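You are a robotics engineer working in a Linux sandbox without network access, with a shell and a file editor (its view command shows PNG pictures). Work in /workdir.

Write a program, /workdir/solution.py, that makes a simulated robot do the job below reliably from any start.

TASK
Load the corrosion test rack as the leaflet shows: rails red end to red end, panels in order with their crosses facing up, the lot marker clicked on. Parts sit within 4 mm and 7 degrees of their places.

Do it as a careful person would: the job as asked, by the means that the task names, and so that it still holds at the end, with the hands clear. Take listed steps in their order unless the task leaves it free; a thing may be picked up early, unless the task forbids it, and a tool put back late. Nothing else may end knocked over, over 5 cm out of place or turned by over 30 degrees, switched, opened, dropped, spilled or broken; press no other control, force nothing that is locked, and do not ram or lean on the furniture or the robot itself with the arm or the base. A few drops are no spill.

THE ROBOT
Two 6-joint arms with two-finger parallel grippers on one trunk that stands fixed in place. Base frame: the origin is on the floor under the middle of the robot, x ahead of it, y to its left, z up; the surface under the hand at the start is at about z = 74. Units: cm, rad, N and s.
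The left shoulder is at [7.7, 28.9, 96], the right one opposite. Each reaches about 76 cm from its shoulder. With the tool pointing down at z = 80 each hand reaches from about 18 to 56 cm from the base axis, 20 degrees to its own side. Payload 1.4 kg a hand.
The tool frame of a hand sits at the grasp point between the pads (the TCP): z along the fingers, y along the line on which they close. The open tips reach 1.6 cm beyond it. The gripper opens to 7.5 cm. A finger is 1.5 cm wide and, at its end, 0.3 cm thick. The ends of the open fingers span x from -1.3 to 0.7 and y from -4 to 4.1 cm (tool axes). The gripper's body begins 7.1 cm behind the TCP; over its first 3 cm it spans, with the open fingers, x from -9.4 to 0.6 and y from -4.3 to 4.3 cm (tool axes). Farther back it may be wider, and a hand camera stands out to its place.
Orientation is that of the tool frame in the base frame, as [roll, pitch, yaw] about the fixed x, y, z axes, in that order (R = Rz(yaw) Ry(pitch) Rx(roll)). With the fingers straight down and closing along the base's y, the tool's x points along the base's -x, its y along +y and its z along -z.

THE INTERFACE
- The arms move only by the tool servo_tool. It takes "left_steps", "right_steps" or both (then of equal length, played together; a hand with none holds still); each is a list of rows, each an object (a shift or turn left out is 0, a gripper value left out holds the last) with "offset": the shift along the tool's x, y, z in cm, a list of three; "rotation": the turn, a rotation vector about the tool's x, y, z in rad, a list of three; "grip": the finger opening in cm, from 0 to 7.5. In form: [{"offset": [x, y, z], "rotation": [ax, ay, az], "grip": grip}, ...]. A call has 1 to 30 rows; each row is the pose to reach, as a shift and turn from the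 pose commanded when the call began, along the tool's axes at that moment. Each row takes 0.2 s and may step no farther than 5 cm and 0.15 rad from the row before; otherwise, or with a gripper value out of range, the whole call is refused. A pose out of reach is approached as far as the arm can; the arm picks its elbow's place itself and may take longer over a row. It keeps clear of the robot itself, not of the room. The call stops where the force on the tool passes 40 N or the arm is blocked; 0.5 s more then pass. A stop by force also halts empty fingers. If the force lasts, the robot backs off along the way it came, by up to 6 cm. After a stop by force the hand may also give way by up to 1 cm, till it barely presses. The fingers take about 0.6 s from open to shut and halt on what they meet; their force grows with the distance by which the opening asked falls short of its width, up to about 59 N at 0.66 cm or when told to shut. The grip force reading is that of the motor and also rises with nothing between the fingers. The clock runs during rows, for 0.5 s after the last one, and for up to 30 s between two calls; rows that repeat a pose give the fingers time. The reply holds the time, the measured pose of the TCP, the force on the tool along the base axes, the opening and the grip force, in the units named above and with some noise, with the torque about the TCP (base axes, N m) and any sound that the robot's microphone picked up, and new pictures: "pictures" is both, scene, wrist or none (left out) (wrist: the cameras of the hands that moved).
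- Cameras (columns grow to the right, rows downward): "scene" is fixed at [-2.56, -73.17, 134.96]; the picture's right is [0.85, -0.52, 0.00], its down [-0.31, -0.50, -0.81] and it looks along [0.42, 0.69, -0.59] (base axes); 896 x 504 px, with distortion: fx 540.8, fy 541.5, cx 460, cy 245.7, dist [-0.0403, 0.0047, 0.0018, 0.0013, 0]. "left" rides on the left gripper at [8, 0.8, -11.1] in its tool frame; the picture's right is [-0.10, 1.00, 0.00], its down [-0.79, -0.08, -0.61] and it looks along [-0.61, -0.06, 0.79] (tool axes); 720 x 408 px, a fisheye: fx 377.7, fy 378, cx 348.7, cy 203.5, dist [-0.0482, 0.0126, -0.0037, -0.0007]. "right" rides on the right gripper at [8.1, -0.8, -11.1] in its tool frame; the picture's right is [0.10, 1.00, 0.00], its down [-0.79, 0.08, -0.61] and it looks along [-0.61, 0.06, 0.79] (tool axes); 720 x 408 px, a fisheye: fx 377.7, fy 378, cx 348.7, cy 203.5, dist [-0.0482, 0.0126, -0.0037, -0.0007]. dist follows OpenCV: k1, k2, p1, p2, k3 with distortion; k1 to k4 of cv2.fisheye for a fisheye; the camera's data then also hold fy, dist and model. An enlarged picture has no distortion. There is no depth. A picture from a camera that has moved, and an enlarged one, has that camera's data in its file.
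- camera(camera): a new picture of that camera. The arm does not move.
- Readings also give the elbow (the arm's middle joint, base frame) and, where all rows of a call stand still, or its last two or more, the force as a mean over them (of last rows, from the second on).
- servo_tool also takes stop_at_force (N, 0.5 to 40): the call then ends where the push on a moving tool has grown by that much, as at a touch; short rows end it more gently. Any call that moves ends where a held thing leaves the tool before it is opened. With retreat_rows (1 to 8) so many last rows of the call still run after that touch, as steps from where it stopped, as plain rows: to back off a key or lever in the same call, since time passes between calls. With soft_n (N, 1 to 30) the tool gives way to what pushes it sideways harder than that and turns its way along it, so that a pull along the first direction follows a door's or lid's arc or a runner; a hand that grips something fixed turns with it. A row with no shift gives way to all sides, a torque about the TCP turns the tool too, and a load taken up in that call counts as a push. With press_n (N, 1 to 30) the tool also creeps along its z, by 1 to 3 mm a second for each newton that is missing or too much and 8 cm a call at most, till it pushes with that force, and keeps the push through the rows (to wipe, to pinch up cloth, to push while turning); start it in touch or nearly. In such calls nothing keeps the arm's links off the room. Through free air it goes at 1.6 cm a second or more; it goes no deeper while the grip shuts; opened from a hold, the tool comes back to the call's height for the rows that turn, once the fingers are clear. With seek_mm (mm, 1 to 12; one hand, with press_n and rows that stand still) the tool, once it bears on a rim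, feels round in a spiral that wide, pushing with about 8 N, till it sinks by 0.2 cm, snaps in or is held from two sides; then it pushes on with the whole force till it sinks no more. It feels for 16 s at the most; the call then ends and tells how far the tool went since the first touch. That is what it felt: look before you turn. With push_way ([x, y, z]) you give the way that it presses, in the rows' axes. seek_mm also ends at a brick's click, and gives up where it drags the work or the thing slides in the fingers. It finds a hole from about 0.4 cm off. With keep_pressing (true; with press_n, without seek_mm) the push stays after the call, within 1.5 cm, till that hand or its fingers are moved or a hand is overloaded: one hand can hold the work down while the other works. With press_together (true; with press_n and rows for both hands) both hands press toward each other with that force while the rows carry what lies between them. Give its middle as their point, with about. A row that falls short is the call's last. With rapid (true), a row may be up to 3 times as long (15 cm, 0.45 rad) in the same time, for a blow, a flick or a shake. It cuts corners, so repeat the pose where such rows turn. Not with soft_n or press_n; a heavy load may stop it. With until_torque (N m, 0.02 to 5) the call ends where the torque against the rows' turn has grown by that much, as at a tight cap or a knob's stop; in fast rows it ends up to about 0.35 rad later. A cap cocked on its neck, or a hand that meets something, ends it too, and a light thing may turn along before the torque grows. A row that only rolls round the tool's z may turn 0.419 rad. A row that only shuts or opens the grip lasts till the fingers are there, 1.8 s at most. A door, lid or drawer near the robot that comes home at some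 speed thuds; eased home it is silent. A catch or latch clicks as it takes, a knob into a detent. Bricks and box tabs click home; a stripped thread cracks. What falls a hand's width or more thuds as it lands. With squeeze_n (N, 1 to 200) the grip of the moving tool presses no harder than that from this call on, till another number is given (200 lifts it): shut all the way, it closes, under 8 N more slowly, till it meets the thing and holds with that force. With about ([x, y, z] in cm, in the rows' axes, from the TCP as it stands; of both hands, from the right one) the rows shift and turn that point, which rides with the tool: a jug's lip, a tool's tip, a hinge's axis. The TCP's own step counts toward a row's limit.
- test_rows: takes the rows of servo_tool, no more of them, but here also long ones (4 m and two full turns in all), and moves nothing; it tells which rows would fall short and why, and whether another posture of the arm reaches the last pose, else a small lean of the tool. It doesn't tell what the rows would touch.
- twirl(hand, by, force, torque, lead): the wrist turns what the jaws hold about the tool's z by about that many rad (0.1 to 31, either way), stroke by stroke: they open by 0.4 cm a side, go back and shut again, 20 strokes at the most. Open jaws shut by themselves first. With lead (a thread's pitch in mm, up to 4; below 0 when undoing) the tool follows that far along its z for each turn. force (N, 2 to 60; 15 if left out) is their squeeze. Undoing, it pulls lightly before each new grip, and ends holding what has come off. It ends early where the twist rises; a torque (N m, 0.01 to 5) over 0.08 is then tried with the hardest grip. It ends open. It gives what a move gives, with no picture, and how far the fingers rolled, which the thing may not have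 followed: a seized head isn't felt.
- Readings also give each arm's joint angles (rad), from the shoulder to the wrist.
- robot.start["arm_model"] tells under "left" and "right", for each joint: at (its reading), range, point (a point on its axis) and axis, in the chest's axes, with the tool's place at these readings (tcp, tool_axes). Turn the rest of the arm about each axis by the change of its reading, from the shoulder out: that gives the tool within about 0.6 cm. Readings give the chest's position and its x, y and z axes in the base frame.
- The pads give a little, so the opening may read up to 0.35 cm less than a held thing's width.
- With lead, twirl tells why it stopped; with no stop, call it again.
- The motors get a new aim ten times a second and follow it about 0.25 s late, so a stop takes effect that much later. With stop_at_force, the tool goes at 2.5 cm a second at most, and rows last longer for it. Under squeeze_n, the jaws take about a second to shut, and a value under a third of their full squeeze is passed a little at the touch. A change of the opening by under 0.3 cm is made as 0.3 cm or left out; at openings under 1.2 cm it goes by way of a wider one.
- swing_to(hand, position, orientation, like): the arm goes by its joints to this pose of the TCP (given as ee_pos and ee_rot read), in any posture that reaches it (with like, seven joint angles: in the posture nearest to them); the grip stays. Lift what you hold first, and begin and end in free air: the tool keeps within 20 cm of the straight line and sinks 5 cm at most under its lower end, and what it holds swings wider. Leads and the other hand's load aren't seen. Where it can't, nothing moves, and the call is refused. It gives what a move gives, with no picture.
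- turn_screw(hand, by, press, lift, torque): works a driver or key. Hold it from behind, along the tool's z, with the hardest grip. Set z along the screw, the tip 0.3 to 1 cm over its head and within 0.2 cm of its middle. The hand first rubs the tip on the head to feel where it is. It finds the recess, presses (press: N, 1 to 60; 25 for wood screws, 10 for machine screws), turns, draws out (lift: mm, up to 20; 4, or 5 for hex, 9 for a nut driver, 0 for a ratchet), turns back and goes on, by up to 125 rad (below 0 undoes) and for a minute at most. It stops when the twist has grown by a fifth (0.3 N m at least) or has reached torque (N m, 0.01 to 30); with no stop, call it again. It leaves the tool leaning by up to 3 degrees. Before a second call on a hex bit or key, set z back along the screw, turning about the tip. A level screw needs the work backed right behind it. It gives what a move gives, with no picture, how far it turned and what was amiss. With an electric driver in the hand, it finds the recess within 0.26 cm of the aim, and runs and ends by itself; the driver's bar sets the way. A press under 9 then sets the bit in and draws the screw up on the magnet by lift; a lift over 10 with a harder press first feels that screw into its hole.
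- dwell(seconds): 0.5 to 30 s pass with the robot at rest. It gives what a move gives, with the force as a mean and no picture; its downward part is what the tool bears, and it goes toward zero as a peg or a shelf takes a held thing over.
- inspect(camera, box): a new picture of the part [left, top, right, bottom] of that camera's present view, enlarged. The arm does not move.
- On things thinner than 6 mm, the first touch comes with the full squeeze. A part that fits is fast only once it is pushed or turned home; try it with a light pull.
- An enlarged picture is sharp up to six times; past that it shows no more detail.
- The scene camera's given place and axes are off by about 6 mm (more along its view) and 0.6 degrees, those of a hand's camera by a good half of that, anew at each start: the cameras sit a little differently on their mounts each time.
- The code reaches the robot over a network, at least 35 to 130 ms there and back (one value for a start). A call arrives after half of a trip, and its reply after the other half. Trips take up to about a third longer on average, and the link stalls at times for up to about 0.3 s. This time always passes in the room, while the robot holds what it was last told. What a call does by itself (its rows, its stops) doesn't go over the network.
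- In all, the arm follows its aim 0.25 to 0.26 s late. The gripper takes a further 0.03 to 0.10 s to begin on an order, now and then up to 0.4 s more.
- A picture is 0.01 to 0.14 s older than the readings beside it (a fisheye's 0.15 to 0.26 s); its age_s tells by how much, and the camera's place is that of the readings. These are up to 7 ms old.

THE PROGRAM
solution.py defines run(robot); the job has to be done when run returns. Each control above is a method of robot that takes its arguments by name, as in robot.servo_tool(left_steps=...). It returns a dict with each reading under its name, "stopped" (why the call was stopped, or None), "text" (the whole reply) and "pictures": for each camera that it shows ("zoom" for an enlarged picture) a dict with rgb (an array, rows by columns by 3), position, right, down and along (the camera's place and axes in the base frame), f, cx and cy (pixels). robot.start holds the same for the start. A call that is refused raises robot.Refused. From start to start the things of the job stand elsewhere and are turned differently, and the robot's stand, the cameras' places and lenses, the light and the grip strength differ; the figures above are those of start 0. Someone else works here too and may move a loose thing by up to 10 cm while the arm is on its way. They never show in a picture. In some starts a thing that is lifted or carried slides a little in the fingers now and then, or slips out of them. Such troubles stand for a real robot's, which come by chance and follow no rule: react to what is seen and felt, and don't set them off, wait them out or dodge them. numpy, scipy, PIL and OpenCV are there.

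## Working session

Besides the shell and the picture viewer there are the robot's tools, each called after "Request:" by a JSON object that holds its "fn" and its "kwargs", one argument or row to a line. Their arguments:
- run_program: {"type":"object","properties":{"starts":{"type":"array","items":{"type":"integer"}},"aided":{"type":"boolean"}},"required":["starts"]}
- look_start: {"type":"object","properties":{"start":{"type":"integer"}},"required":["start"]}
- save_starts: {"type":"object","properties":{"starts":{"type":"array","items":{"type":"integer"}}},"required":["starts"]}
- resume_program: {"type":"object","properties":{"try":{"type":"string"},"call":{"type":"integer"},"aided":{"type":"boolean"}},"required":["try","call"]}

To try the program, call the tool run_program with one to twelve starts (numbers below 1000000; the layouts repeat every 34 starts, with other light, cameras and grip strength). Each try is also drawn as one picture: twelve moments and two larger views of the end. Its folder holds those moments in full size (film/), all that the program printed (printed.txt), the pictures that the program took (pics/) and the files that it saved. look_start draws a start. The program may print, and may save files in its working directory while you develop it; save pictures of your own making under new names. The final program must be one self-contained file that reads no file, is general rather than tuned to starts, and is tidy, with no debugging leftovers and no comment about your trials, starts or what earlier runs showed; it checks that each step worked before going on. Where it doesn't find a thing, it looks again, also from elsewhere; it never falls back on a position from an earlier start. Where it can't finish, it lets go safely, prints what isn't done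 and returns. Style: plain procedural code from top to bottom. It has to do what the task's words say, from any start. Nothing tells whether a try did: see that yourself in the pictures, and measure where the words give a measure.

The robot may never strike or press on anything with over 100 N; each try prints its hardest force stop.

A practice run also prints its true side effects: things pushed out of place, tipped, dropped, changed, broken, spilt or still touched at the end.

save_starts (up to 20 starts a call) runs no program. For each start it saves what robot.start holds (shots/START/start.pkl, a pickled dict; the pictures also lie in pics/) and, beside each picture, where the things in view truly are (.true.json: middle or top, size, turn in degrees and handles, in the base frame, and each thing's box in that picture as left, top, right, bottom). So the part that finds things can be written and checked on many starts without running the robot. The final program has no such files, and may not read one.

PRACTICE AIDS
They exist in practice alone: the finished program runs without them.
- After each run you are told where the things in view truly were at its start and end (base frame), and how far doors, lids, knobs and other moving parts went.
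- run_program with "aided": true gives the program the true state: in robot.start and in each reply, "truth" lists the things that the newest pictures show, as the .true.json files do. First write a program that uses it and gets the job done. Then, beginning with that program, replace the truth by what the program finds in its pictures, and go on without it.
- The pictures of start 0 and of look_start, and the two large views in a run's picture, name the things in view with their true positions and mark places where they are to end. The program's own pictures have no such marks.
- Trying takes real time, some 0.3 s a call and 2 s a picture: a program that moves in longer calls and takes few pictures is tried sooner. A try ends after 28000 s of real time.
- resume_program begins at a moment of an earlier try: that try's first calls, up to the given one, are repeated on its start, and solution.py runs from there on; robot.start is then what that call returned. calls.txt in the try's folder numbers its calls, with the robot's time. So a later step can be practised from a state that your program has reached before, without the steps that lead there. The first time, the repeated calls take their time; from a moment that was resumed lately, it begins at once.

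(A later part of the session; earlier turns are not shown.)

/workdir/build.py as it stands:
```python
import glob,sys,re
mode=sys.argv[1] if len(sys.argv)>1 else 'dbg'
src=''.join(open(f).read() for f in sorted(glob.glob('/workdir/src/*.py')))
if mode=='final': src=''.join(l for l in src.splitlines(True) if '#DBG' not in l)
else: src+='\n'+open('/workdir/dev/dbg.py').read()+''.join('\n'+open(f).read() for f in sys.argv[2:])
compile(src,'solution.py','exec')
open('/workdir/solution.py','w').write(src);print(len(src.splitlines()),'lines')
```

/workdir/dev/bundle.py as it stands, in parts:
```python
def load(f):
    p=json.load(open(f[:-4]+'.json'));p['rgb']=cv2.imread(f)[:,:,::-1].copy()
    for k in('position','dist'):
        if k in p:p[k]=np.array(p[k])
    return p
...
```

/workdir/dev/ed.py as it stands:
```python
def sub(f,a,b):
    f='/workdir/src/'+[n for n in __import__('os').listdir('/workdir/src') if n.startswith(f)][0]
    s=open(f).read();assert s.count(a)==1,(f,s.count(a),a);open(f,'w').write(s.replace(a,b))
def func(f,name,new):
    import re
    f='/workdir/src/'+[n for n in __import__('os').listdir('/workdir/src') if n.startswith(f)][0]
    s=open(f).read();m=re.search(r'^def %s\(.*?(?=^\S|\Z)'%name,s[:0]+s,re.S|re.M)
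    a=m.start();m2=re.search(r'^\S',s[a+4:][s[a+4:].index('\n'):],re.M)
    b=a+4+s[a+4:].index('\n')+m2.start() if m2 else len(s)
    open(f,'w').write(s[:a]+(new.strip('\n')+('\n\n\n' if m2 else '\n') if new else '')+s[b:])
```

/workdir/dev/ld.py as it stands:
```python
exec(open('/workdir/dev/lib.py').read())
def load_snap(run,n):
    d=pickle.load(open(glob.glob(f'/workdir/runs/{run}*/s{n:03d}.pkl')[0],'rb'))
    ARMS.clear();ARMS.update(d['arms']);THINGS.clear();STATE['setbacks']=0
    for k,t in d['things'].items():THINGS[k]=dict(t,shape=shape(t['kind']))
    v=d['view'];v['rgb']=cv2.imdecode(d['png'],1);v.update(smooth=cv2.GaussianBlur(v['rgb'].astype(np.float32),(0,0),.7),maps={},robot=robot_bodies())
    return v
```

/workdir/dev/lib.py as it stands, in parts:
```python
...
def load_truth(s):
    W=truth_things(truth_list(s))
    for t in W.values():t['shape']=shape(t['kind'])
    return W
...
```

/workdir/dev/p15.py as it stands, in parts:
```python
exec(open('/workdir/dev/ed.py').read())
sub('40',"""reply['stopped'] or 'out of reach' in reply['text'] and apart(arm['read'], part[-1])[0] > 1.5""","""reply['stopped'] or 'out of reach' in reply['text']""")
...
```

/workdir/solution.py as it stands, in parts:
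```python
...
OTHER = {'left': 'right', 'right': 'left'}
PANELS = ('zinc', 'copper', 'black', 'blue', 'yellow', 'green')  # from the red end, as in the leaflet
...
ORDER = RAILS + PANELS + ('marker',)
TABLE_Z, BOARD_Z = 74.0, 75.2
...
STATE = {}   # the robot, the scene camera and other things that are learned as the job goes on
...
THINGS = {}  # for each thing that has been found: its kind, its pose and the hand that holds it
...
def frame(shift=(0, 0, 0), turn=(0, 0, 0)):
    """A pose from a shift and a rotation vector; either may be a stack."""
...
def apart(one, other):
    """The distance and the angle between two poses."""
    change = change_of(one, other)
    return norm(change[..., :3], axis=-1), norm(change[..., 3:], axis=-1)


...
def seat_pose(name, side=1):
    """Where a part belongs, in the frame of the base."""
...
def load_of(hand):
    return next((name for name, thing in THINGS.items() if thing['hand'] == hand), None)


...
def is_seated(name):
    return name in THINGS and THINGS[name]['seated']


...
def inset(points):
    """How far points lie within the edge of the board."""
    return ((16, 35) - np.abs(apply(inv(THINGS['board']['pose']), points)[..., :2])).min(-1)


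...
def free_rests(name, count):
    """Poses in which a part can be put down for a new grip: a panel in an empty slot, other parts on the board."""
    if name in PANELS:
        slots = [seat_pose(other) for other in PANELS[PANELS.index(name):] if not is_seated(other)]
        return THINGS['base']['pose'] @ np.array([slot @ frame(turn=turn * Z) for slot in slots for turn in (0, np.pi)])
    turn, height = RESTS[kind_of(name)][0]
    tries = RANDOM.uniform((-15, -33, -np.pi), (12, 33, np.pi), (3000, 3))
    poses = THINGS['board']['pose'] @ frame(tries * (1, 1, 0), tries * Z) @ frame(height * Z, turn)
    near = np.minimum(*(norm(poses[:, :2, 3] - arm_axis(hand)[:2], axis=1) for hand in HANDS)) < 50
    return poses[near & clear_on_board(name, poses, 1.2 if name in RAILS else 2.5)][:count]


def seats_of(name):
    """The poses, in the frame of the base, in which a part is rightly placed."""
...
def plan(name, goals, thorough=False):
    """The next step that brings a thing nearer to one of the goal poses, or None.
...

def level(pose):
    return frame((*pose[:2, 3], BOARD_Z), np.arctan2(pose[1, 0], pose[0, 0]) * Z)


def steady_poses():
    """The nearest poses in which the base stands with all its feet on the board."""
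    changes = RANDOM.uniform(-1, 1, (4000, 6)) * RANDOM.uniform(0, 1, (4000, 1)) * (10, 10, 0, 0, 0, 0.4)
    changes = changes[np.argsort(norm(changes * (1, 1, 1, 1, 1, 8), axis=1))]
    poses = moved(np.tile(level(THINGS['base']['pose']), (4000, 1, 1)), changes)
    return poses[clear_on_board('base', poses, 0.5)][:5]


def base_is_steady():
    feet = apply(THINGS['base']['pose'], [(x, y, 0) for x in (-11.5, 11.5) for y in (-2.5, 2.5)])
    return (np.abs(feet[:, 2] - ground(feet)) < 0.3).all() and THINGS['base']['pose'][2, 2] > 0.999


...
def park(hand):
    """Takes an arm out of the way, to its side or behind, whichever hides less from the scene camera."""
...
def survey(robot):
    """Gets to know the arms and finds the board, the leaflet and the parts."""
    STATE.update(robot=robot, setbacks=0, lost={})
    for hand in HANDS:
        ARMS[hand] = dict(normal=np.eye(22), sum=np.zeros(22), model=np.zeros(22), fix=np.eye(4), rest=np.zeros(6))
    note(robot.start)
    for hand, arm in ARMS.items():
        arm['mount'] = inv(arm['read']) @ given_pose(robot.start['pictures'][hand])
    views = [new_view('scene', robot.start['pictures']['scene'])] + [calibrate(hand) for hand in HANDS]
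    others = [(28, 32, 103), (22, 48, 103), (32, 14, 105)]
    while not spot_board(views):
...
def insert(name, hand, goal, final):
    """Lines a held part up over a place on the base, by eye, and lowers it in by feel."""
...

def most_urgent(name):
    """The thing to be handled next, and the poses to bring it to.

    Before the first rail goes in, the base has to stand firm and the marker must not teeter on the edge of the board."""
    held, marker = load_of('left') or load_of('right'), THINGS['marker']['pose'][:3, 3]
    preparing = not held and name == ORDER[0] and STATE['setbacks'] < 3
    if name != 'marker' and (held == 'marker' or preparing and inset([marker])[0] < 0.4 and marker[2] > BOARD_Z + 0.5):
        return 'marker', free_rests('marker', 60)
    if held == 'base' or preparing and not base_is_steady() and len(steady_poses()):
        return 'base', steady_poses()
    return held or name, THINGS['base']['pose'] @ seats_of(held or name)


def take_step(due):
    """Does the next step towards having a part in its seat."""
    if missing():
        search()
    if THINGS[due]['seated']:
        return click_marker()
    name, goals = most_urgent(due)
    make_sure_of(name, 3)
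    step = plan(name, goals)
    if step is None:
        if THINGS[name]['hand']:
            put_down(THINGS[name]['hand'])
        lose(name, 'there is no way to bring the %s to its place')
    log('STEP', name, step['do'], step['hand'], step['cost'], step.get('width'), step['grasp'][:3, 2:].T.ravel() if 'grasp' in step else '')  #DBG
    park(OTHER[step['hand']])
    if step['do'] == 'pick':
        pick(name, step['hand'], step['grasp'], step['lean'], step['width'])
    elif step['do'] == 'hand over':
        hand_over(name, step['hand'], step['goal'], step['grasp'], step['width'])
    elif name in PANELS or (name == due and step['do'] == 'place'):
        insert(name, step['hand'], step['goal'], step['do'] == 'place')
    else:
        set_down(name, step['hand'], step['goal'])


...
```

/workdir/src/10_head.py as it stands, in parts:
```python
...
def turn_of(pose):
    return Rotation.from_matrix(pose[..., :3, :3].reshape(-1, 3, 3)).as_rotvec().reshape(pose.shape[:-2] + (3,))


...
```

```bash
cd /workdir; cat > dev/p16.py <<'EOF'
exec(open('/workdir/dev/ed.py').read())
sub('70','''        slots = [seat_pose(other) for other in PANELS[PANELS.index(name):] if not is_seated(other)]
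        return THINGS['base']['pose'] @ np.array([slot @ frame(turn=turn * Z) for slot in slots for turn in (0, np.pi)])
''','''        slots = [THINGS['base']['pose'] @ seat_pose(other) for other in PANELS[PANELS.index(name):]]
        others = [THINGS[other]['pose'] for other in PANELS if other != name and other in THINGS]
        return np.array([slot @ frame(turn=turn * Z) for slot in slots for turn in (0, np.pi)
                         if all(apart(slot, other)[0] > 1.5 for other in others)])
''')
sub('70','''def level(pose):''','''def in_the_way(name, goals):
    """The loose part that keeps the hands from another, or None. No part is put aside twice."""
    loose = [other for other in ORDER if other != name and not is_seated(other) and other not in STATE['put aside']]
    for other in sorted(loose, key=lambda other: apart(THINGS[other]['pose'], THINGS[name]['pose'])[0])[:2]:
        thing = THINGS.pop(other)
        step = plan(name, goals)
        THINGS[other] = thing
        if step:
            STATE['put aside'].append(other)
            return other
    return None


def places_aside(name):
    """Poses in which a part can wait for its turn; for a panel, those farthest along the rack."""
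    return free_rests(name, 60)[-2 if name in PANELS else 0:]


def level(pose):''')
sub('75',"STATE.update(robot=robot, setbacks=0, lost={})","STATE.update({'robot': robot, 'setbacks': 0, 'lost': {}, 'put aside': []})")
func('80','most_urgent','''
def most_urgent(due):
    """The thing to be handled next, and the poses to bring it to.

    Before the first rail goes in, the base has to stand firm and the marker must not teeter on the edge of the board."""
    held, marker = load_of('left') or load_of('right'), THINGS['marker']['pose'][:3, 3]
    preparing = not held and due == ORDER[0] and STATE['setbacks'] < 3
    if preparing and inset([marker])[0] < 0.4 and marker[2] > BOARD_Z + 0.5:
        return 'marker', places_aside('marker')
    if held == 'base' or preparing and not base_is_steady() and len(steady_poses()):
        return 'base', steady_poses()
    if held not in (None, due):
        return held, places_aside(held)
    return due, THINGS['base']['pose'] @ seats_of(due)
''')
sub('80','''    step = plan(name, goals)
    if step is None:
        if THINGS''','''    step = plan(name, goals)
    blocker = step is None and not THINGS[name]['hand'] and in_the_way(name, goals)
    if blocker:
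        name, step = blocker, plan(blocker, places_aside(blocker))
    if step is None:
        if THINGS''')
sub('80','''    park(OTHER[step['hand']])
    if step['do'] == 'pick':''','''    park(OTHER[step['hand']])
    final = name == due and step['do'] == 'place'
    if step['do'] == 'pick':''')
sub('80','''    elif name in PANELS or (name == due and step['do'] == 'place'):
        insert(name, step['hand'], step['goal'], step['do'] == 'place')''','''    elif final or name in PANELS:
        insert(name, step['hand'], step['goal'], final)''')
EOF
python3 dev/p16.py; python3 build.py dbg; python3 -m pyflakes solution.py 2>&1 | head; for s in 55; do ./ev 023 $s 7 | cut -c1-200; done
```

```text
2155 lines
python3.13: No module named pyflakes
  guess marker [ 35.77 -47.57 76.5 ] [-0. 0. 1.] edges 0.41 colours 0.55
  guess marker [ 36.58 -47.42 76.1 ] [ 0.9 -0.43 0. ] edges 0.61 colours 0.85
  STEP first rail pick right 2.96 0.8 [ 0.26 0. -0.97 5.83 0. 2.64]
42.9 s5r
  match first rail edges 0.34 0.7 264 [ 0.94 -0.26 -0.03 -0.55 0.55 2.65]
45.7 s6r
  match first rail edges 0.14 0.34 233 [-1.64 0.1 -0.06 -1.9 -0.41 -0.11]
  SETBACK the first rail is not where it was 

  STEP first rail pick right 2.96 0.8 [ 0.26 0. -0.97 5.83 0. 2.64]
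42.9 s5r
  match first rail edges 0.34 0.7 264 [ 0.94 -0.26 -0.03 -0.55 0.55 2.65]
45.7 s6r
  match first rail edges 0.14 0.34 233 [-1.64 0.1 -0.06 -1.9 -0.41 -0.11]
  SETBACK the first rail is not where it was
  servo right 6 F [ 1. 1.1 -0.4] op 2.59 lag [ 0.16 0.02 -1.78 0.3 -0.92 -0.01] TEXT right hand out of reach, approached as far as the arm can: row 4 (row 4: the arm can't take that pose from this pos
  SETBACK the right hand stopped on its way: None 

  guess first rail [ 61.53 -13.71 75.2 ] [ 0. -0. 1.] edges 0.77 colours 0.96
  guess first rail [ 60.24 -12.29 75.6 ] [ 1. -0.02 0. ] edges 0.52 colours 0.76
  STEP first rail pick right 3.11 0.8 [ 0.26 0. -0.97 5.83 0. 2.64]
82.9 s10r
  match first rail edges 0.33 0.68 248 [ 0.86 -0.05 -0. 0.34 0.35 2.93]
85.8 s11r
  match first rail edges 0.28 0.69 214 [-0.82 0.07 0.01 0.81 -1.64 -2.92]
  SETBACK the hand met something above the first rail 

  SETBACK the hand met something above the first rail
  STEP first rail pick right 3.85 0.8 [ 0. 0. -1. -5.57 0. 2.66]
100.0 s12r
  match first rail edges 0.75 0.79 320 [ 0.01 0.05 -0.01 -0.05 0.01 0.07]
  servo right 4 F [ 4. -0.4 -2.2] op 2.59 lag [-0.46 -0.06 -0.21 0.95 -0.27 0.16] TEXT right hand out of reach, approached as far as the arm can: row 4 (row 4: the arm can't take that pose from this p
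101.8 s13r
  match first rail edges 0.26 0.36 320 [ 0.93 -0.98 -0.03 -0.47 -0.1 0.55]
  SETBACK the first rail is not where it was 

207.7 s32r
  match second rail edges 0.47 0.69 250 [ 0.79 0.17 -0. -1.28 0.24 0.05]
209.8 s33r
  match second rail edges 0.54 0.39 247 [ 0.1 -0.04 -0.01 0.01 0.02 0.03]
216.3 s34r
  match second rail edges 0.41 0.35 230 [ 0.08 -0.01 -0.01 0.01 0. 0.05]
  closing second rail [ 0.05 -0.07 -0.01 0.03 0.26 -0.27]
  SETBACK the fingers missed the second rail 

  hold green [ 0.08 -0. 0.12 -0.03 0.28 0.06] spread 0.55 1
  ACC green [-0.01 -0.08 0.02] tool [ 0.01 -0.08 0. ]
  inserted [0.05 0.35 0.52] [ 0.44 -0.18 0.26]
913.0 s154l
913.0 s155sz
  match green edges 0.62 0.63 187 [ 0.31 0.04 0.2 -0.4 -5.7 2.28]
  seat check green True [-0.09 0.06 0.17] 6.14 spread 0.12 2
  SETBACK the green does not sit right 
```

```bash
cd /workdir; sed -n '/STEP first rail/,/STEP first rail place/p' runs/023_start55/log.txt | grep -v "holder\|marks" | head -70 | cut -c1-210; ./sm 023 55:5 55:6 55:11 55:13
```

```text
  16.2 STEP first rail pick right 2.96 0.8 [ 0.26  0.   -0.97  5.83  0.    2.64]
  32.1 grip right 2.6 None op 2.59 F [-0.9 -1.3  1.1] 0.0
  38.7   servo right 28 F [-5.1  3.3 -1.1] op 2.59 lag [0.06 0.1  0.07 0.02 0.19 0.21]
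  42.9   servo right 17 F [1.1 0.  0. ] op 2.59 lag [-0.06  0.04 -0.01  0.04  0.34  0.16]
  42.9  locate right 0.47 [-0.72  0.05  1.    4.05  1.61 -1.89]
  42.9  locate right 0.38 [  0.55   0.05  10.76   4.55 -10.96  -0.62]
  42.9  locate right 0.47 [-0.87  0.02  1.28  4.43  0.76 -1.85]
  42.9  snap 5 look right cpu 18.58 wall 69.79
  42.9   match first rail edges 0.34 0.7 264 colours 0.94 68 [ 0.94 -0.26 -0.03 -0.55  0.55  2.65]
  45.7   servo right 5 F [ 8.5  2.3 -2. ] op 2.59 lag [-0.35  0.01 -0.31 -0.3   0.9   0.08]
  45.7  locate right 0.41 [ 0.14  0.22  3.05  2.98 -4.09 -2.51]
  45.7  locate right 0.31 [-0.21  2.74  6.68  1.56  0.88 -3.29]
  45.7  locate right 0.41 [ 0.11  0.16  3.07  3.24 -4.21 -2.73]
  45.7  snap 6 look right cpu 19.41 wall 76.49
  45.7   match first rail edges 0.14 0.34 233 colours 1.0 22 [-1.64  0.1  -0.06 -1.9  -0.41 -0.11]
  45.7 SETBACK the first rail is not where it was
  48.1   servo right 6 F [ 1.   1.1 -0.4] op 2.59 lag [ 0.16  0.02 -1.78  0.3  -0.92 -0.01] TEXT right hand out of reach, approached as far as the arm can: row 4 (row 4: the arm can't take that pose from this p
  54.6   servo right 28 F [-1.5  0.4 -1.4] op 2.59 lag [-0.27 -0.1  -2.22  0.26 -0.61 -0.29]
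  59.2   servo right 19 F [-1.9 -3.8  0.9] op 2.59 lag [-0.19  0.19 -2.51  0.44 -0.83 -0.21]
  59.2 SETBACK the right hand stopped on its way: None
  59.2  locate scene 0.69 
  59.2  snap 7 look scene cpu 19.87 wall 90.13
  59.2 search ['first rail'] [ 62.5  -13.95  78.2 ]
  59.2  zoom scene 0.73 [ 0.04  0.18 -0.06]
  59.2  snap 8 zoom scene cpu 20.13 wall 91.74
  66.2   servo right 28 F [ 2.3 -0.9  0.5] op 2.59 lag [-0.09  0.25 -1.72  0.55 -0.39 -0.18]
  69.6   servo right 13 F [-1.3 -0.6  1.4] op 2.59 lag [-0.13  0.03 -1.34  0.2  -0.58  0.02]
  69.6  locate right 0.38 [-1.28  0.14  1.51  2.53 -2.46 -0.29]
  69.6  locate right 0.37 [ -2.45  -0.88  12.97   4.61 -18.45  -0.94]
  69.6  locate right 0.43 [-0.93 -0.07  0.55  4.46  0.34 -1.09]
  69.6  snap 9 look right cpu 20.96 wall 103.37
  69.6    guess first rail [ 61.52 -13.72  75.17] [0.01 0.01 1.  ] edges 0.75 colours 0.95
  69.6    guess first rail [ 61.53 -13.71  75.2 ] [ 0. -0.  1.] edges 0.77 colours 0.96
  69.6    guess first rail [ 60.24 -12.29  75.6 ] [ 1.   -0.02  0.  ] edges 0.52 colours 0.76
  69.6 STEP first rail pick right 3.11 0.8 [ 0.26  0.   -0.97  5.83  0.    2.64]
  74.3 grip right 2.6 None op 2.59 F [-1.8 -0.3  0.5] 0.0
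  80.8   servo right 28 F [-5.2 -1.2 -0.2] op 2.59 lag [-0.    0.1  -1.22  0.06 -0.55 -0.02]
  82.9   servo right 6 F [0.7 0.5 1. ] op 2.59 lag [-0.03  0.04 -1.26  0.09 -0.43  0.13]
  82.9  locate right 0.45 [-0.69  0.11  0.82  3.1   1.33 -1.87]
  82.9  locate right 0.41 [  0.8    0.35  10.45   3.49 -11.18  -0.45]
  82.9  locate right 0.45 [-0.62  0.05  0.82  3.85  2.04 -1.84]
  82.9  snap 10 look right cpu 24.71 wall 120.54
  82.9   match first rail edges 0.33 0.68 248 colours 0.98 81 [ 0.86 -0.05 -0.    0.34  0.35  2.93]
  85.8   servo right 5 F [13.5  2.9 -2.7] op 2.59 lag [-0.12 -0.   -1.28  0.07 -0.26 -0.23]
  85.8  locate right 0.51 [-1.03 -0.15  0.8   4.51 -0.51 -1.9 ]
  85.8  snap 11 look right cpu 25.17 wall 125.24
  85.8   match first rail edges 0.28 0.69 214 colours 0.7 87 [-0.82  0.07  0.01  0.81 -1.64 -2.92]
  88.3   servo right 6 F [ 0.2 -0.5  1. ] op 2.59 lag [-0.05 -0.02 -0.64  0.12 -0.25  0.34]
  88.3 SETBACK the hand met something above the first rail
  90.5   servo right 5 F [ 4.5  0.  -0.5] op 2.59 lag [-0.09  0.1  -0.79  0.06 -0.1   0.03]
  90.5 STEP first rail pick right 3.85 0.8 [ 0.    0.   -1.   -5.57  0.    2.66]
  91.5 grip right 2.6 None op 2.59 F [ 3.7  0.9 -0.5] 0.1
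  98.0   servo right 28 F [-6.9 -2.2 -1.6] op 2.59 lag [ 0.04  0.05 -0.68  0.34 -0.41 -0.25]
 100.0   servo right 6 F [-6.3 -2.1 -1.5] op 2.59 lag [-0.06  0.02 -0.8   0.   -0.14 -0.06]
 100.0  locate right 0.62 [-0.06  0.29 -0.52  4.59 -3.54  0.61]
 100.0  snap 12 look right cpu 25.77 wall 139.29
 100.0   match first rail edges 0.75 0.79 320 colours 0.94 52 [ 0.01  0.05 -0.01 -0.05  0.01  0.07]
 101.8   servo right 4 F [ 4.  -0.4 -2.2] op 2.59 lag [-0.46 -0.06 -0.21  0.95 -0.27  0.16] TEXT right hand out of reach, approached as far as the arm can: row 4 (row 4: the arm can't take that pose from this p
 101.8  locate right 0.24 [ 0.97  0.1   0.16  0.47 -0.8  -0.28]
 101.8  locate right 0.48 [ 0.93  0.26 -0.02  0.6  -0.77 -0.08]
 101.8  locate right 0.36 [1.69 0.79 0.25 0.27 2.   0.61]
 101.8  snap 13 look right cpu 26.35 wall 142.19
 101.8   match first rail edges 0.26 0.36 320 colours 0.0 36 [ 0.93 -0.98 -0.03 -0.47 -0.1   0.55]
 101.8 SETBACK the first rail is not where it was
 104.8   servo right 6 F [-1.  -0.6  1.6] op 2.59 lag [ 0.25 -0.    0.43  1.08 -2.42  0.04]
 111.3   servo right 28 F [ 1.5 -4.2  1.5] op 2.59 lag [-0.2  -0.27 -1.44  0.76 -0.61  0.16]
 115.7   servo right 18 F [-2.  -2.2  0.4] op 2.59 lag [-0.14 -0.18 -1.45  1.42 -0.84  0.15]
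 115.7  locate scene 0.68 
 115.7  snap 14 look scene cpu 26.79 wall 154.67
 115.7 search ['first rail'] [ 61.54 -13.64  78.2 ]
```

View /workdir/my/m.png

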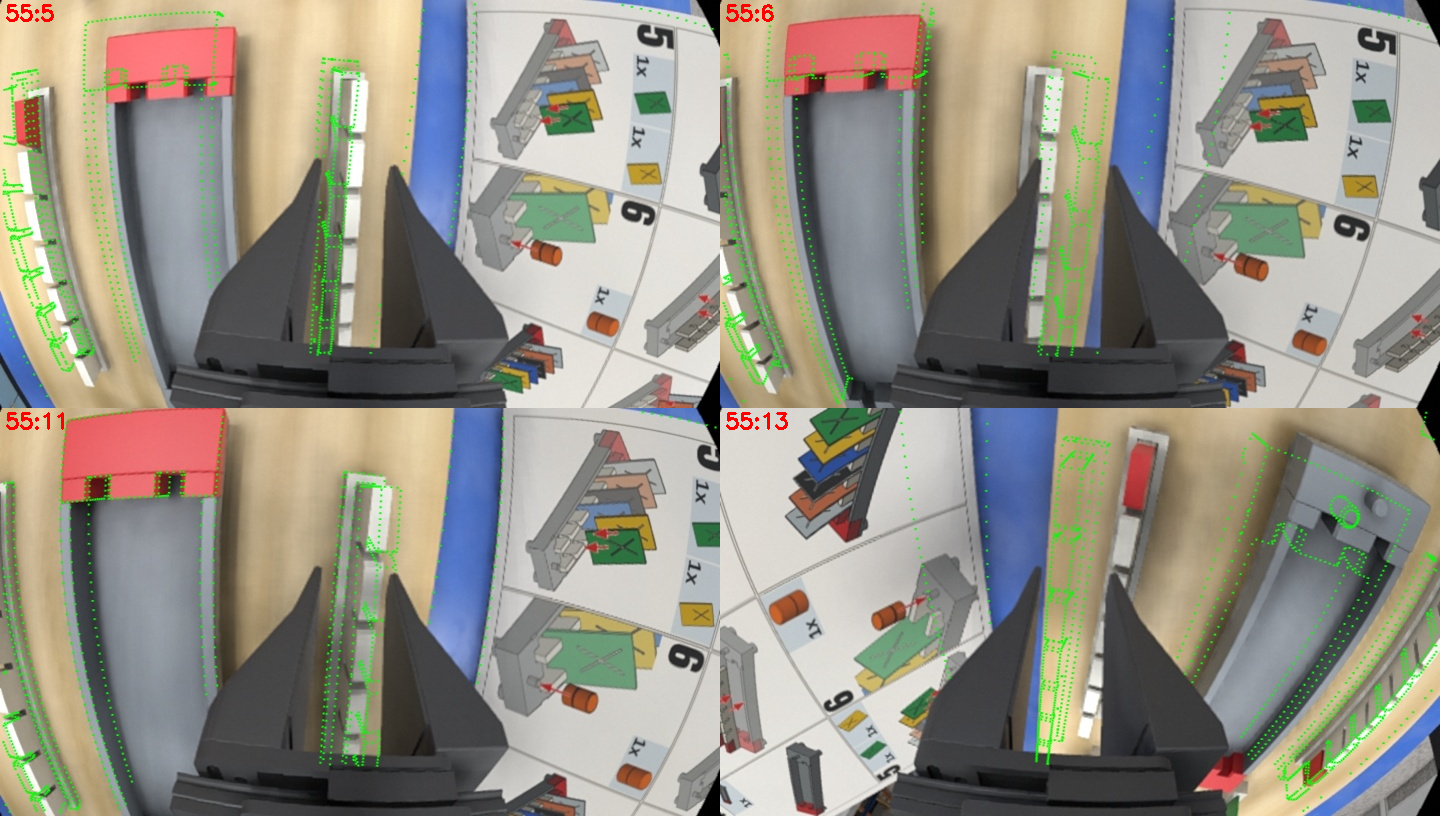

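Request:
{"fn": "save_starts", "kwargs": {
  "starts": [55]
}}

```text
shots/55: start.pkl, pics/000_scene.true.json, pics/000_right.true.json, pics/000_left.true.json
```

```bash
cd /workdir; cat src/50_vision.py; sed -n '1,/STEP first rail/p' runs/023_start55/log.txt | grep -v "holder\|marks\|snap\|grip" | cut -c1-150
```

```text
# ---------------------------------------------------------------- fitting the model to pictures

def given_pose(picture):
    left, _, right = np.linalg.svd(np.array([picture['right'], picture['down'], picture['along']]).T)
    pose = frame(picture['position'])
    pose[:3, :3] = left @ right
    return pose


def robot_bodies():
    """The robot as it hides things from a camera."""
    bodies = [dict(name='robot', shape=shape('chest'), pose=np.eye(4), camera='')]
    for hand in HANDS:
        tool, opening = tool_pose(hand), ARMS[hand]['opening']
        bodies.append(dict(name=hand + ' fingers', shape=shape('fingers', round(opening, 2)), pose=tool, camera=hand))
        bodies.append(dict(name='robot', shape=shape('palm', round(opening, 1)), pose=tool, camera=hand))
        joints = [arm_axis(hand) - 10 * Z, *forward(hand, solve(hand, tool)[0])[1][:4], apply(tool, [(-TOOL_OFFSET, 0, -12)])[0]]
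        for a, b, length, radius in zip(joints, joints[1:], (10, 26, 25, 7, 5), (5, 5, 4.5, 4.5, 3.5)):
            way = unit(b - a)
            pose = from_axes(unit(np.cross(way, (1, 2, 3))), way, a)
            bodies.append(dict(name='robot', shape=shape('link', length, radius), pose=pose, camera=hand))
    return bodies


def make_view(camera, picture, pose):
    rgb = np.ascontiguousarray(picture['rgb'])
    zoomed = not picture.get('model')
    return dict(camera=camera, rgb=rgb, smooth=cv2.GaussianBlur(rgb.astype(np.float32), (0, 0), 0.7), size=np.array(rgb.shape[1::-1]),
                focal=np.array([picture['f'], picture.get('fy', picture['f'])]),
                centre=np.array([picture['cx'], picture['cy']]) - 0.5 * zoomed,
                dist=np.zeros(5) if zoomed else np.array(picture['dist'], float),
                fisheye=picture.get('model') == 'fisheye', pose=pose, given=given_pose(picture), robot=robot_bodies(), maps={}, located=False)


def project(view, points):
    """The pixels of points; those that the lens cannot show land far outside the picture."""
    x, y, z = np.moveaxis((points - view['pose'][:3, 3]) @ view['pose'][:3, :3], -1, 0)
    k, radius = view['dist'], np.maximum(np.hypot(x, y), 1e-9)
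    angle = np.arctan2(radius, z)
    if view['fisheye']:
        scale = angle * np.polyval([*k[::-1], 1], angle ** 2) / radius
        x, y = x * scale, y * scale
    else:
        x, y = x / np.maximum(z, 1e-3), y / np.maximum(z, 1e-3)
        r2 = x * x + y * y
        scale = np.polyval([k[4], k[1], k[0], 1], r2)
        x, y = x * scale + 2 * k[2] * x * y + k[3] * (r2 + 2 * x * x), y * scale + k[2] * (r2 + 2 * y * y) + 2 * k[3] * x * y
    pixels = np.stack([x, y], -1) * view['focal'] + view['centre']
    pixels[angle > (0.9 if k.any() and not view['fisheye'] else 1.3)] = -1e4
    return pixels


def rays_of(view, pixels):
    flat = (np.asarray(pixels, float) - view['centre']) / view['focal']
    undistort = cv2.fisheye.undistortPoints if view['fisheye'] else cv2.undistortPoints
    flat = undistort(flat.reshape(-1, 1, 2), np.eye(3), view['dist'])[:, 0]
    return unit(np.column_stack([flat, np.ones(len(flat))])) @ view['pose'][:3, :3].T


def inside(view, pixels, rim=3):
    return ((pixels > rim) & (pixels < view['size'] - 1 - rim)).all(-1)


def sample(image, pixels):
    columns = np.clip(np.rint(pixels[..., 0]), 0, image.shape[1] - 1).astype(int)
    return image[np.clip(np.rint(pixels[..., 1]), 0, image.shape[0] - 1).astype(int), columns]


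def cast(origin, rays, bodies):
    """For each ray the first hit: its depth, the normal and paint there, and the number of the body."""
    depth, normal = np.full(len(rays), 1e9), np.zeros((len(rays), 3))
    paint, owner = np.full(len(rays), '', 'U6'), np.full(len(rays), -1)
    for number, body in enumerate(bodies):
        turn = body['pose'][:3, :3]
        start, ways = (origin - body['pose'][:3, 3]) @ turn, rays @ turn
        for solid in body['shape']['solids']:
            middle, planes = solid['middle'] - start, solid['planes']
            along = ways @ middle
            near = np.nonzero((middle @ middle - along * along < solid['radius'] ** 2) & (along > -solid['radius']))[0]
            if len(near):
                slope = ways[near] @ planes[:, :3].T
                cross = -(planes[:, 3] + planes[:, :3] @ start) / np.where(np.abs(slope) < 1e-9, 1e-9, slope)
                entry = np.where(slope <= -1e-9, cross, -1e9)
                face, entry = entry.argmax(1), entry.max(1)
                hit = (entry < np.where(slope > -1e-9, cross, 1e9).min(1)) & (entry > 0) & (entry < depth[near])
                near = near[hit]
                depth[near], normal[near], paint[near], owner[near] = entry[hit], planes[face[hit], :3] @ turn.T, solid['paint'], number
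    return depth, normal, paint, owner


def scene_of(view, movers=()):
    """All bodies in a view, beginning with the movers."""
    names = [body['name'] for body in movers]
    return list(movers) + [body for body in list(THINGS.values()) + view['robot'] if body['name'] not in names]


def visible_edges(view, movers):
    """Points on the movers' edges that show in a view, the edges' normals in the picture, and their owners."""
    origin, bodies, focal = view['pose'][:3, 3], scene_of(view, movers), view['focal'][0]
    points = np.vstack([apply(body['pose'], body['shape']['points']) for body in movers])
    ways = np.vstack([body['shape']['ways'] @ body['pose'][:3, :3].T for body in movers])
    owners = np.concatenate([np.full(len(body['shape']['points']), k) for k, body in enumerate(movers)])
    rays, depth = unit(points - origin), norm(points - origin, axis=1)
    aside = np.cross(rays, ways)
    keep = np.nonzero(inside(view, project(view, points)) & (norm(aside, axis=1) > 0.15))[0]
    if len(keep) > 2500:
        keep = keep[RANDOM.uniform(size=len(keep)) < np.maximum(focal / depth[keep] / 15, 2500 / len(keep))]
    keep = keep[cast(origin, rays[keep], bodies)[0] > depth[keep] - 0.03]
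    a, b = (cast(origin, unit(rays[keep] + s * unit(aside[keep]) / focal), bodies) for s in (1.5, -1.5))
    differs = (a[2] != b[2]) | ((a[1] * b[1]).sum(1) < 0.85) | (np.abs(a[0] - b[0]) > 0.5 + depth[keep] * 15 / focal)
    keep = keep[differs & (np.minimum(a[0], b[0]) > depth[keep] * (1 - 8 / focal) - 0.1)]
    along = unit(project(view, points[keep] + 0.01 * ways[keep]) - project(view, points[keep]))
    return points[keep], along[:, ::-1] * [-1, 1], owners[keep]


def edge_map(view, blur):
    """How near each pixel is to an edge, for twelve directions of the edge's normal."""
    if blur not in view['maps']:
        light = np.log(cv2.GaussianBlur(view['smooth'], (0, 0), max(0.5, blur / 4)) + 40)
        gx, gy = cv2.Sobel(light, cv2.CV_32F, 1, 0) / 8, cv2.Sobel(light, cv2.CV_32F, 0, 1) / 8
        xx, xy, yy = (np.einsum('ijk,ijk->ij', a, b) for a, b in ((gx, gx), (gx, gy), (gy, gy)))
        shrink, layers = max(1, int(blur // 2)), []
        if shrink > 2:
            xx, xy, yy = (cv2.resize(a, None, fx=0.5, fy=0.5, interpolation=cv2.INTER_AREA) for a in (xx, xy, yy))
        for angle in np.arange(12) * np.pi / 12:
            across = (xx + yy) / 2 + (xx - yy) * float(np.cos(2 * angle) / 2) + xy * float(np.sin(2 * angle))
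            edge = np.maximum(np.sqrt(np.abs(across)) - 2.5 * np.sqrt(np.abs(xx + yy - across)), 0) ** 2
            edge = cv2.resize(edge / (edge + 0.0004), (view['size'] // shrink).tolist(), interpolation=cv2.INTER_AREA)
            layers.append(cv2.convertScaleAbs(cv2.GaussianBlur(edge, (0, 0), blur / shrink), alpha=255))
        view['maps'][blur] = np.array(layers)
    return view['maps'][blur]


def edge_score(view, blur, pixels, normals):
    layers = edge_map(view, blur)
    limit = np.array(layers.shape[:0:-1], np.float32)
    cells = np.clip((pixels + 0.5) * (limit / view['size']).astype(np.float32), 0, limit - 1).astype(np.int16)
    return layers[np.rint(np.arctan2(normals[..., 1], normals[..., 0]) * 12 / np.pi).astype(int) % 12, cells[..., 1], cells[..., 0]]


def edge_peaks(view, pixels, normals, reach):
    """Along each normal: where the picture's edges lie, and how clear they are."""
    steps, profile = np.arange(-reach - 2, reach + 3), 0
    for aside in range(-2, 3):
        spots = ((pixels + aside * normals[:, ::-1] * [-1, 1])[:, None] + steps[:, None] * normals[:, None]).astype(np.float32)
        profile = profile + cv2.remap(view['smooth'], spots, None, cv2.INTER_LINEAR, borderMode=cv2.BORDER_REPLICATE) / 5
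    slope = norm(profile[:, 2:] - profile[:, :-2], axis=2)
    before, here, after = slope[:, :-2], slope[:, 1:-1], slope[:, 2:]
    contrast, peak = (here / (profile[:, 2:-2].mean(2) + 40)) ** 2, (here > before) & (here >= after)
    places = steps[2:-2] + peak * 0.5 * (before - after) / np.minimum(before - 2 * here + after, -1e-6)
    return places, peak * contrast / (contrast + 0.0036)


def pixel_motion(view, points, pivot):
    """The pixels of points, and how they move with a shift and a turn about the pivot."""
    pixels = project(view, points)
    by_shift = np.stack([(project(view, points + 1e-3 * axis) - pixels) / 1e-3 for axis in (X, Y, Z)], -1)
    return pixels, np.concatenate([by_shift, np.cross((points - pivot)[:, None], by_shift)], -1)


def about(pivot, change):
    return moved(frame(pivot), change) @ frame(-pivot)


def coarse_search(view, points, normals, pivot, doubt):
    """The likeliest change within the doubt, from random tries on ever sharper edge maps."""
    some = RANDOM.permutation(len(points))[:400]
    pixels, motion = (values.astype(np.float32) for values in pixel_motion(view, points[some], pivot))
    across = np.einsum('ni,nij->nj', normals[some], motion)
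    spread = np.sqrt(np.einsum('ni,ij,nj->n', across, doubt, across).mean())
    tries = RANDOM.multivariate_normal(np.zeros(6), doubt, int(np.clip(250 * spread, 500, 5000)))
    tries[0] = 0
    for blur in (12, 8, 5, 3, 2):
        if blur < max(0.8 * spread, 2.5):
            scores = in_parts(lambda part: edge_score(view, blur, pixels + np.tensordot(part, motion, (1, 2)), normals[some]).mean(1),
                              tries.astype(np.float32))
            best = tries[np.argsort(-scores * (1 - 0.004 * np.einsum('ni,ij,nj->n', tries, inv(doubt), tries)))[:40]]
            near = inv(across.T @ across / len(some) / (0.35 * blur) ** 2 + 4 * inv(doubt))
            tries = np.vstack([best, np.repeat(best, 40, 0) + RANDOM.multivariate_normal(np.zeros(6), (near + near.T) / 2, 1600)])
    return tries[0]


def settle(seen, count, pivot, doubt, change):
    """Draws a change to the nearest edges. Gives it with the edges found for each of the movers, and the doubt that is left."""
    for width in (3, 2, 1.4, 1):
        terms = []
        for view, points, normals, owners in seen:
            pixels, motion = pixel_motion(view, apply(about(pivot, change), points), pivot + change[:3])
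            reach = width * (1 if view['dist'].any() else np.sqrt(width))
            terms.append((np.einsum('ni,nij->nj', normals, motion), *edge_peaks(view, pixels, normals, int(3 * reach + 1)), reach, owners))
        step = np.zeros(6)
        for _ in range(4):
            normal, found = 15 * inv(doubt), np.zeros(count)
            pull = -normal @ change
            for across, places, clarity, reach, owners in terms:
                match = clarity * np.exp(-0.5 * ((places - (across @ step)[:, None]) / reach) ** 2)
                total = match.sum(1)
                normal = normal + across.T * (total / (total + 0.2)) @ across
                pull = pull + across.T @ ((match * places).sum(1) / (total + 0.2))
                found += np.bincount(owners, match.max(1), count)
            step = np.linalg.solve(normal, pull)
        change = change + step
    return change, found, 15 * inv(normal)


def fit(views, movers, pivot, doubt):
    """The motion that lays the movers' edges on those in the views.

    Also gives, for each mover, the share of its edges that were found and how many points showed,
    and the doubt (a covariance of shift and turn about the pivot) that is left."""
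    seen = [(view, *visible_edges(view, movers)) for view in views]
    seen = [entry for entry in seen if len(entry[1]) > 5]
    if not seen:
        return np.eye(4), np.zeros(len(movers)), np.zeros(len(movers)), doubt
    leads = sorted({0, int(np.argmax([len(entry[1]) for entry in seen]))})
    results = [settle(seen, len(movers), pivot, doubt, coarse_search(*seen[lead][:3], pivot, doubt)) for lead in leads]
    change, found, left = max(results, key=lambda result: result[1].sum())
    counts = sum(np.bincount(entry[3], minlength=len(movers)) for entry in seen)
    return about(pivot, change), found / np.maximum(counts, 1), counts, left


def doubt_of(shifts, turns, axes=np.eye(4)):
    """A covariance of shift and turn, from deviations along the axes of a pose."""
    turn = np.kron(np.eye(2), axes[:3, :3])
    return turn @ np.diag(np.concatenate([shifts * np.ones(3), turns * np.ones(3)]) ** 2) @ turn.T
   1.4 mount left 2.5 [0.76] [  7.97   0.93 -11.  ]
   3.2 mount left 7.5 [0.8] [  7.86   0.91 -10.77]
   4.9 mount right 2.5 [0.74] [  8.08  -1.01 -10.98]
   6.6 mount right 7.5 [0.77] [  7.99  -0.99 -10.79]
   6.6 board [0.64, 0.44] [ 50.01 -13.5   75.2 ] [ 0.    0.   -0.02]
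   6.6  locate scene 0.68 
   6.6  locate left 0.6 [-1.06  2.07  0.35  1.71 -2.68  0.76]
   6.6  locate right 0.3 [-2.95 -0.43  0.11  7.03 -2.22  4.11]
   6.6  locate right 0.32 [-3.55 -0.07 -0.44  7.9  -1.51  2.68]
   6.6  locate right 0.34 [ 2.72 -0.06  0.76 11.52  2.26  0.25]
   6.6 leaflet 0.73 [21.27 -4.6  -1.16] [0.   0.   0.05]
  11.8   servo left 9 F [-2.9 -2.5 -1.3] op 7.51 lag [ 0.04 -0.02 -0.    0.08  0.11 -0.12]
  16.2   servo right 18 F [ 0.1 -0.1 -0.2] op 7.47 lag [ 0.09 -0.02  0.06  0.1   0.18  0.19]
  16.2  locate scene 0.66 
  16.2  zoom scene 0.7 [-0.05  0.18  0.08]
  16.2  zoom scene 0.7 [-0.01  0.07  0.06]
  16.2  zoom scene 0.67 [-0.    0.17  0.01]
  16.2    guess base [ 52.04 -13.54  75.2 ] [-0. -0.  1.] edges 0.82 colours 0.99
  16.2    guess base [ 51.59 -13.54  75.21] [0. 0. 1.] edges 0.42 colours 0.92
  16.2    guess base [ 54.62 -14.25  75.2 ] [-0. -0.  1.] edges 0.19 colours 0.6
  16.2    guess first rail [ 61.54 -13.75  75.2 ] [ 0. -0.  1.] edges 0.76 colours 0.97
  16.2    guess first rail [ 41.74 -13.75  75.2 ] [-0. -0.  1.] edges 0.59 colours 0.77
  16.2    guess first rail [ 60.25 -12.38  75.6 ] [ 1.   -0.02  0.  ] edges 0.44 colours 0.73
  16.2    guess second rail [ 41.74 -13.64  75.2 ] [-0. -0.  1.] edges 0.59 colours 0.76
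  16.2    guess second rail [ 45.02 -11.5   75.6 ] [-1.    0.02 -0.  ] edges 0.36 colours 0.59
  16.2    guess second rail [ 61.55 -13.75  75.21] [ 0. -0.  1.] edges 0.72 colours 0.98
  16.2    guess marker [ 35.78 -47.58  76.5 ] [-0.  0.  1.] edges 0.39 colours 0.56
  16.2    guess marker [ 35.77 -47.57  76.5 ] [-0.  0.  1.] edges 0.41 colours 0.55
  16.2    guess marker [ 36.58 -47.42  76.1 ] [ 0.9  -0.43  0.  ] edges 0.61 colours 0.85
  16.2 THING board [ 52.25 -13.54  75.6 ] [ 0.    0.   -0.99] False 0.0
  16.2 THING leaflet [ 78.61 -18.12  87.29] [0.04 0.06 2.71] False 0.0
  16.2 THING zinc [ 52.54 -40.55  78.95] [  0.     0.   179.02] True [ 2.  0. -1.  0.]
  16.2 THING copper [60.34  5.33 78.95] [ 0.    0.   -0.99] True [ 0. -2.  0. -2.]
  16.2 THING black [ 59.68 -32.67  78.95] [  0.     0.   179.02] True [ 4.  0. -2.  0.]
  16.2 THING blue [53.48 13.45 78.95] [  0.     0.   179.02] True [ 4.  0. -2.  0.]
  16.2 THING yellow [ 45.68 -32.43  78.95] [ 0.    0.   -0.99] True [ 0. -2.  0. -2.]
  16.2 THING green [46.34  5.57 78.95] [  0.     0.   179.02] True [ 4.   0.  -1.9  0. ]
  16.2 THING base [ 52.03 -14.28  77.3 ] [  0.02   0.01 -90.97] False 0.0
  16.2 THING first rail [ 61.55 -13.72  77.01] [ 0.03 -0.03 89.07] False 0.0
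  16.2 THING second rail [ 41.74 -13.68  77.01] [  0.01   0.   -90.96] False 0.0
  16.2 THING marker [ 36.58 -47.42  76.1 ] [ 19.9   88.4  -19.91] True [ 0. -1.]
  16.2 STEP first rail pick right 2.96 0.8 [ 0.26  0.   -0.97  5.83  0.    2.64]
```

```bash
cd /workdir; cat > dev/x25.py <<'EOF'
exec(open('/workdir/dev/ld.py').read())
W=load_truth(55)
v=load_snap('023_start55',4)
v=load_snap('023_start55',5)
for n in W:
    if n in THINGS: print(n,(inv(W['board']['pose'])@W[n]['pose'])[:3,3],(inv(THINGS['board']['pose'])@THINGS[n]['pose'])[:3,3])
print(W['board']['pose'][:3,3],turn_of(W['board']['pose']),THINGS['board']['pose'][:3,3],turn_of(THINGS['board']['pose']))
st=pickle.load(open('shots/55/start.pkl','rb'))
im=np.hstack([st['pictures'][c]['rgb'][:,:,::-1] for c in ('left','right')]);cv2.imwrite('my/m.png',im)
EOF
python3 dev/x25.py; python3 dev/t9.py q 55; grep "locate right" runs/023_start55/log.txt | sed -n 18,50p | cut -c1-100
```

```text
base [ 2.05 -0.02  0.  ] [ 2.03 -0.01 -0.  ]
first rail [-7.45  0.02  0.  ] [11.54 -0.06  0.  ]
second rail [11.55 -0.05  0.  ] [-8.27 -0.28 -0.  ]
zinc [  3.02 -27.     0.  ] [  3. -27.   0.]
copper [10.02 19.02  0.  ] [10. 19.  0.]
black [  9.98 -18.98   0.  ] [ 10. -19.   0.]
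blue [ 2.98 27.    0.  ] [ 3. 27.  0.]
yellow [ -4.02 -19.02   0.  ] [ -4. -19.   0.]
green [-3.98 18.98  0.  ] [-4. 19.  0.]
marker [-12.86 -34.18   0.9 ] [-12.84 -34.15   0.9 ]
board [0. 0. 0.] [0. 0. 0.]
leaflet [21.   0.  -1.2] [21.27 -4.6  -1.16]
[ 50.75 -14.25  75.2 ] [ 0.    0.   -0.02] [ 50.01 -13.5   75.2 ] [ 0.    0.   -0.02]
55 [0.65, 0.42 b1.0 v2 leaf0.73 first rail:0.6/1? MISSING-yellow 7s
 101.8  locate right 0.24 [ 0.97  0.1   0.16  0.47 -0.8  -0.28]
 101.8  locate right 0.48 [ 0.93  0.26 -0.02  0.6  -0.77 -0.08]
 101.8  locate right 0.36 [1.69 0.79 0.25 0.27 2.   0.61]
 126.4  locate right 0.6 [ 0.1   0.24 -0.09 -0.1  -0.01  0.18]
 133.8  locate right 0.65 [ 0.08  0.13  0.14  0.21 -0.47 -0.11]
 136.0  locate right 0.64 [ 0.03 -0.07  0.07 -0.12  0.02 -0.03]
 142.5  locate right 0.65 [ 0.05 -0.19 -0.01  0.08  0.06 -0.39]
 148.6  locate right 0.71 [-0.05  0.12 -0.02 -0.11 -0.01  0.02]
 150.5  locate right 0.55 [ 0.06  0.14  0.04 -0.02 -0.13 -0.02]
 152.3  locate right 0.51 [ 0.03  0.04 -0.04  0.04  0.06  0.18]
 174.2  locate right 0.5 [-0.02 -0.04  0.02  0.01 -0.07  0.07]
 177.5  locate right 0.51 [ 0.02 -0.07  0.04  0.07 -0.04 -0.14]
 181.1  locate right 0.51 [-0.01 -0.12 -0.03 -0.06  0.01 -0.16]
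 184.7  locate right 0.51 [ 0.01  0.06  0.01 -0.01 -0.07  0.18]
 196.2  locate right 0.52 [ 0.05 -0.04  0.    0.04  0.17 -0.05]
 201.6  locate right 0.58 [-0.01 -0.01 -0.11 -0.11  0.07 -0.07]
 207.7  locate right 0.7 [-0.03  0.05  0.14  0.2  -0.03  0.17]
 209.8  locate right 0.63 [ 0.   -0.09  0.03 -0.01 -0.01 -0.08]
 216.3  locate right 0.63 [ 0.01  0.04 -0.03  0.06 -0.09  0.08]
 239.8  locate right 0.75 [-0.02  0.38  0.16  0.25 -0.55 -0.12]
 253.5  locate right 0.74 [ 0.29 -0.07  0.52  0.1  -0.7  -0.03]
 255.7  locate right 0.76 [-0.17 -0.08 -0.24  0.    0.43 -0.04]
 262.1  locate right 0.77 [-0.   -0.05  0.02 -0.02  0.03 -0.03]
 268.2  locate right 0.72 [-0.21  0.04 -0.14  0.11  0.14 -0.06]
 278.5  locate right 0.81 [ 0.06 -0.14 -0.13 -0.3  -0.15 -0.09]
 281.9  locate right 0.78 [ 0.06 -0.08 -0.06 -0.13 -0.24 -0.05]
 288.3  locate right 0.75 [-0.09  0.01  0.03 -0.08  0.19  0.04]
 293.4  locate right 0.74 [-0.02 -0.02  0.18  0.05 -0.38  0.05]
 295.7  locate right 0.73 [ 0.12 -0.07 -0.    0.   -0.07 -0.13]
 302.8  locate right 0.73 [-0.06 -0.05 -0.03  0.12 -0.03 -0.02]
 308.0  locate right 0.75 [-0.01  0.07 -0.03  0.02  0.16  0.03]
 312.7  locate right 0.81 [ 0.02  0.02 -0.01  0.06  0.03 -0.  ]
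 314.5  locate right 0.81 [-0.    0.12  0.01  0.02 -0.01  0.12]
```

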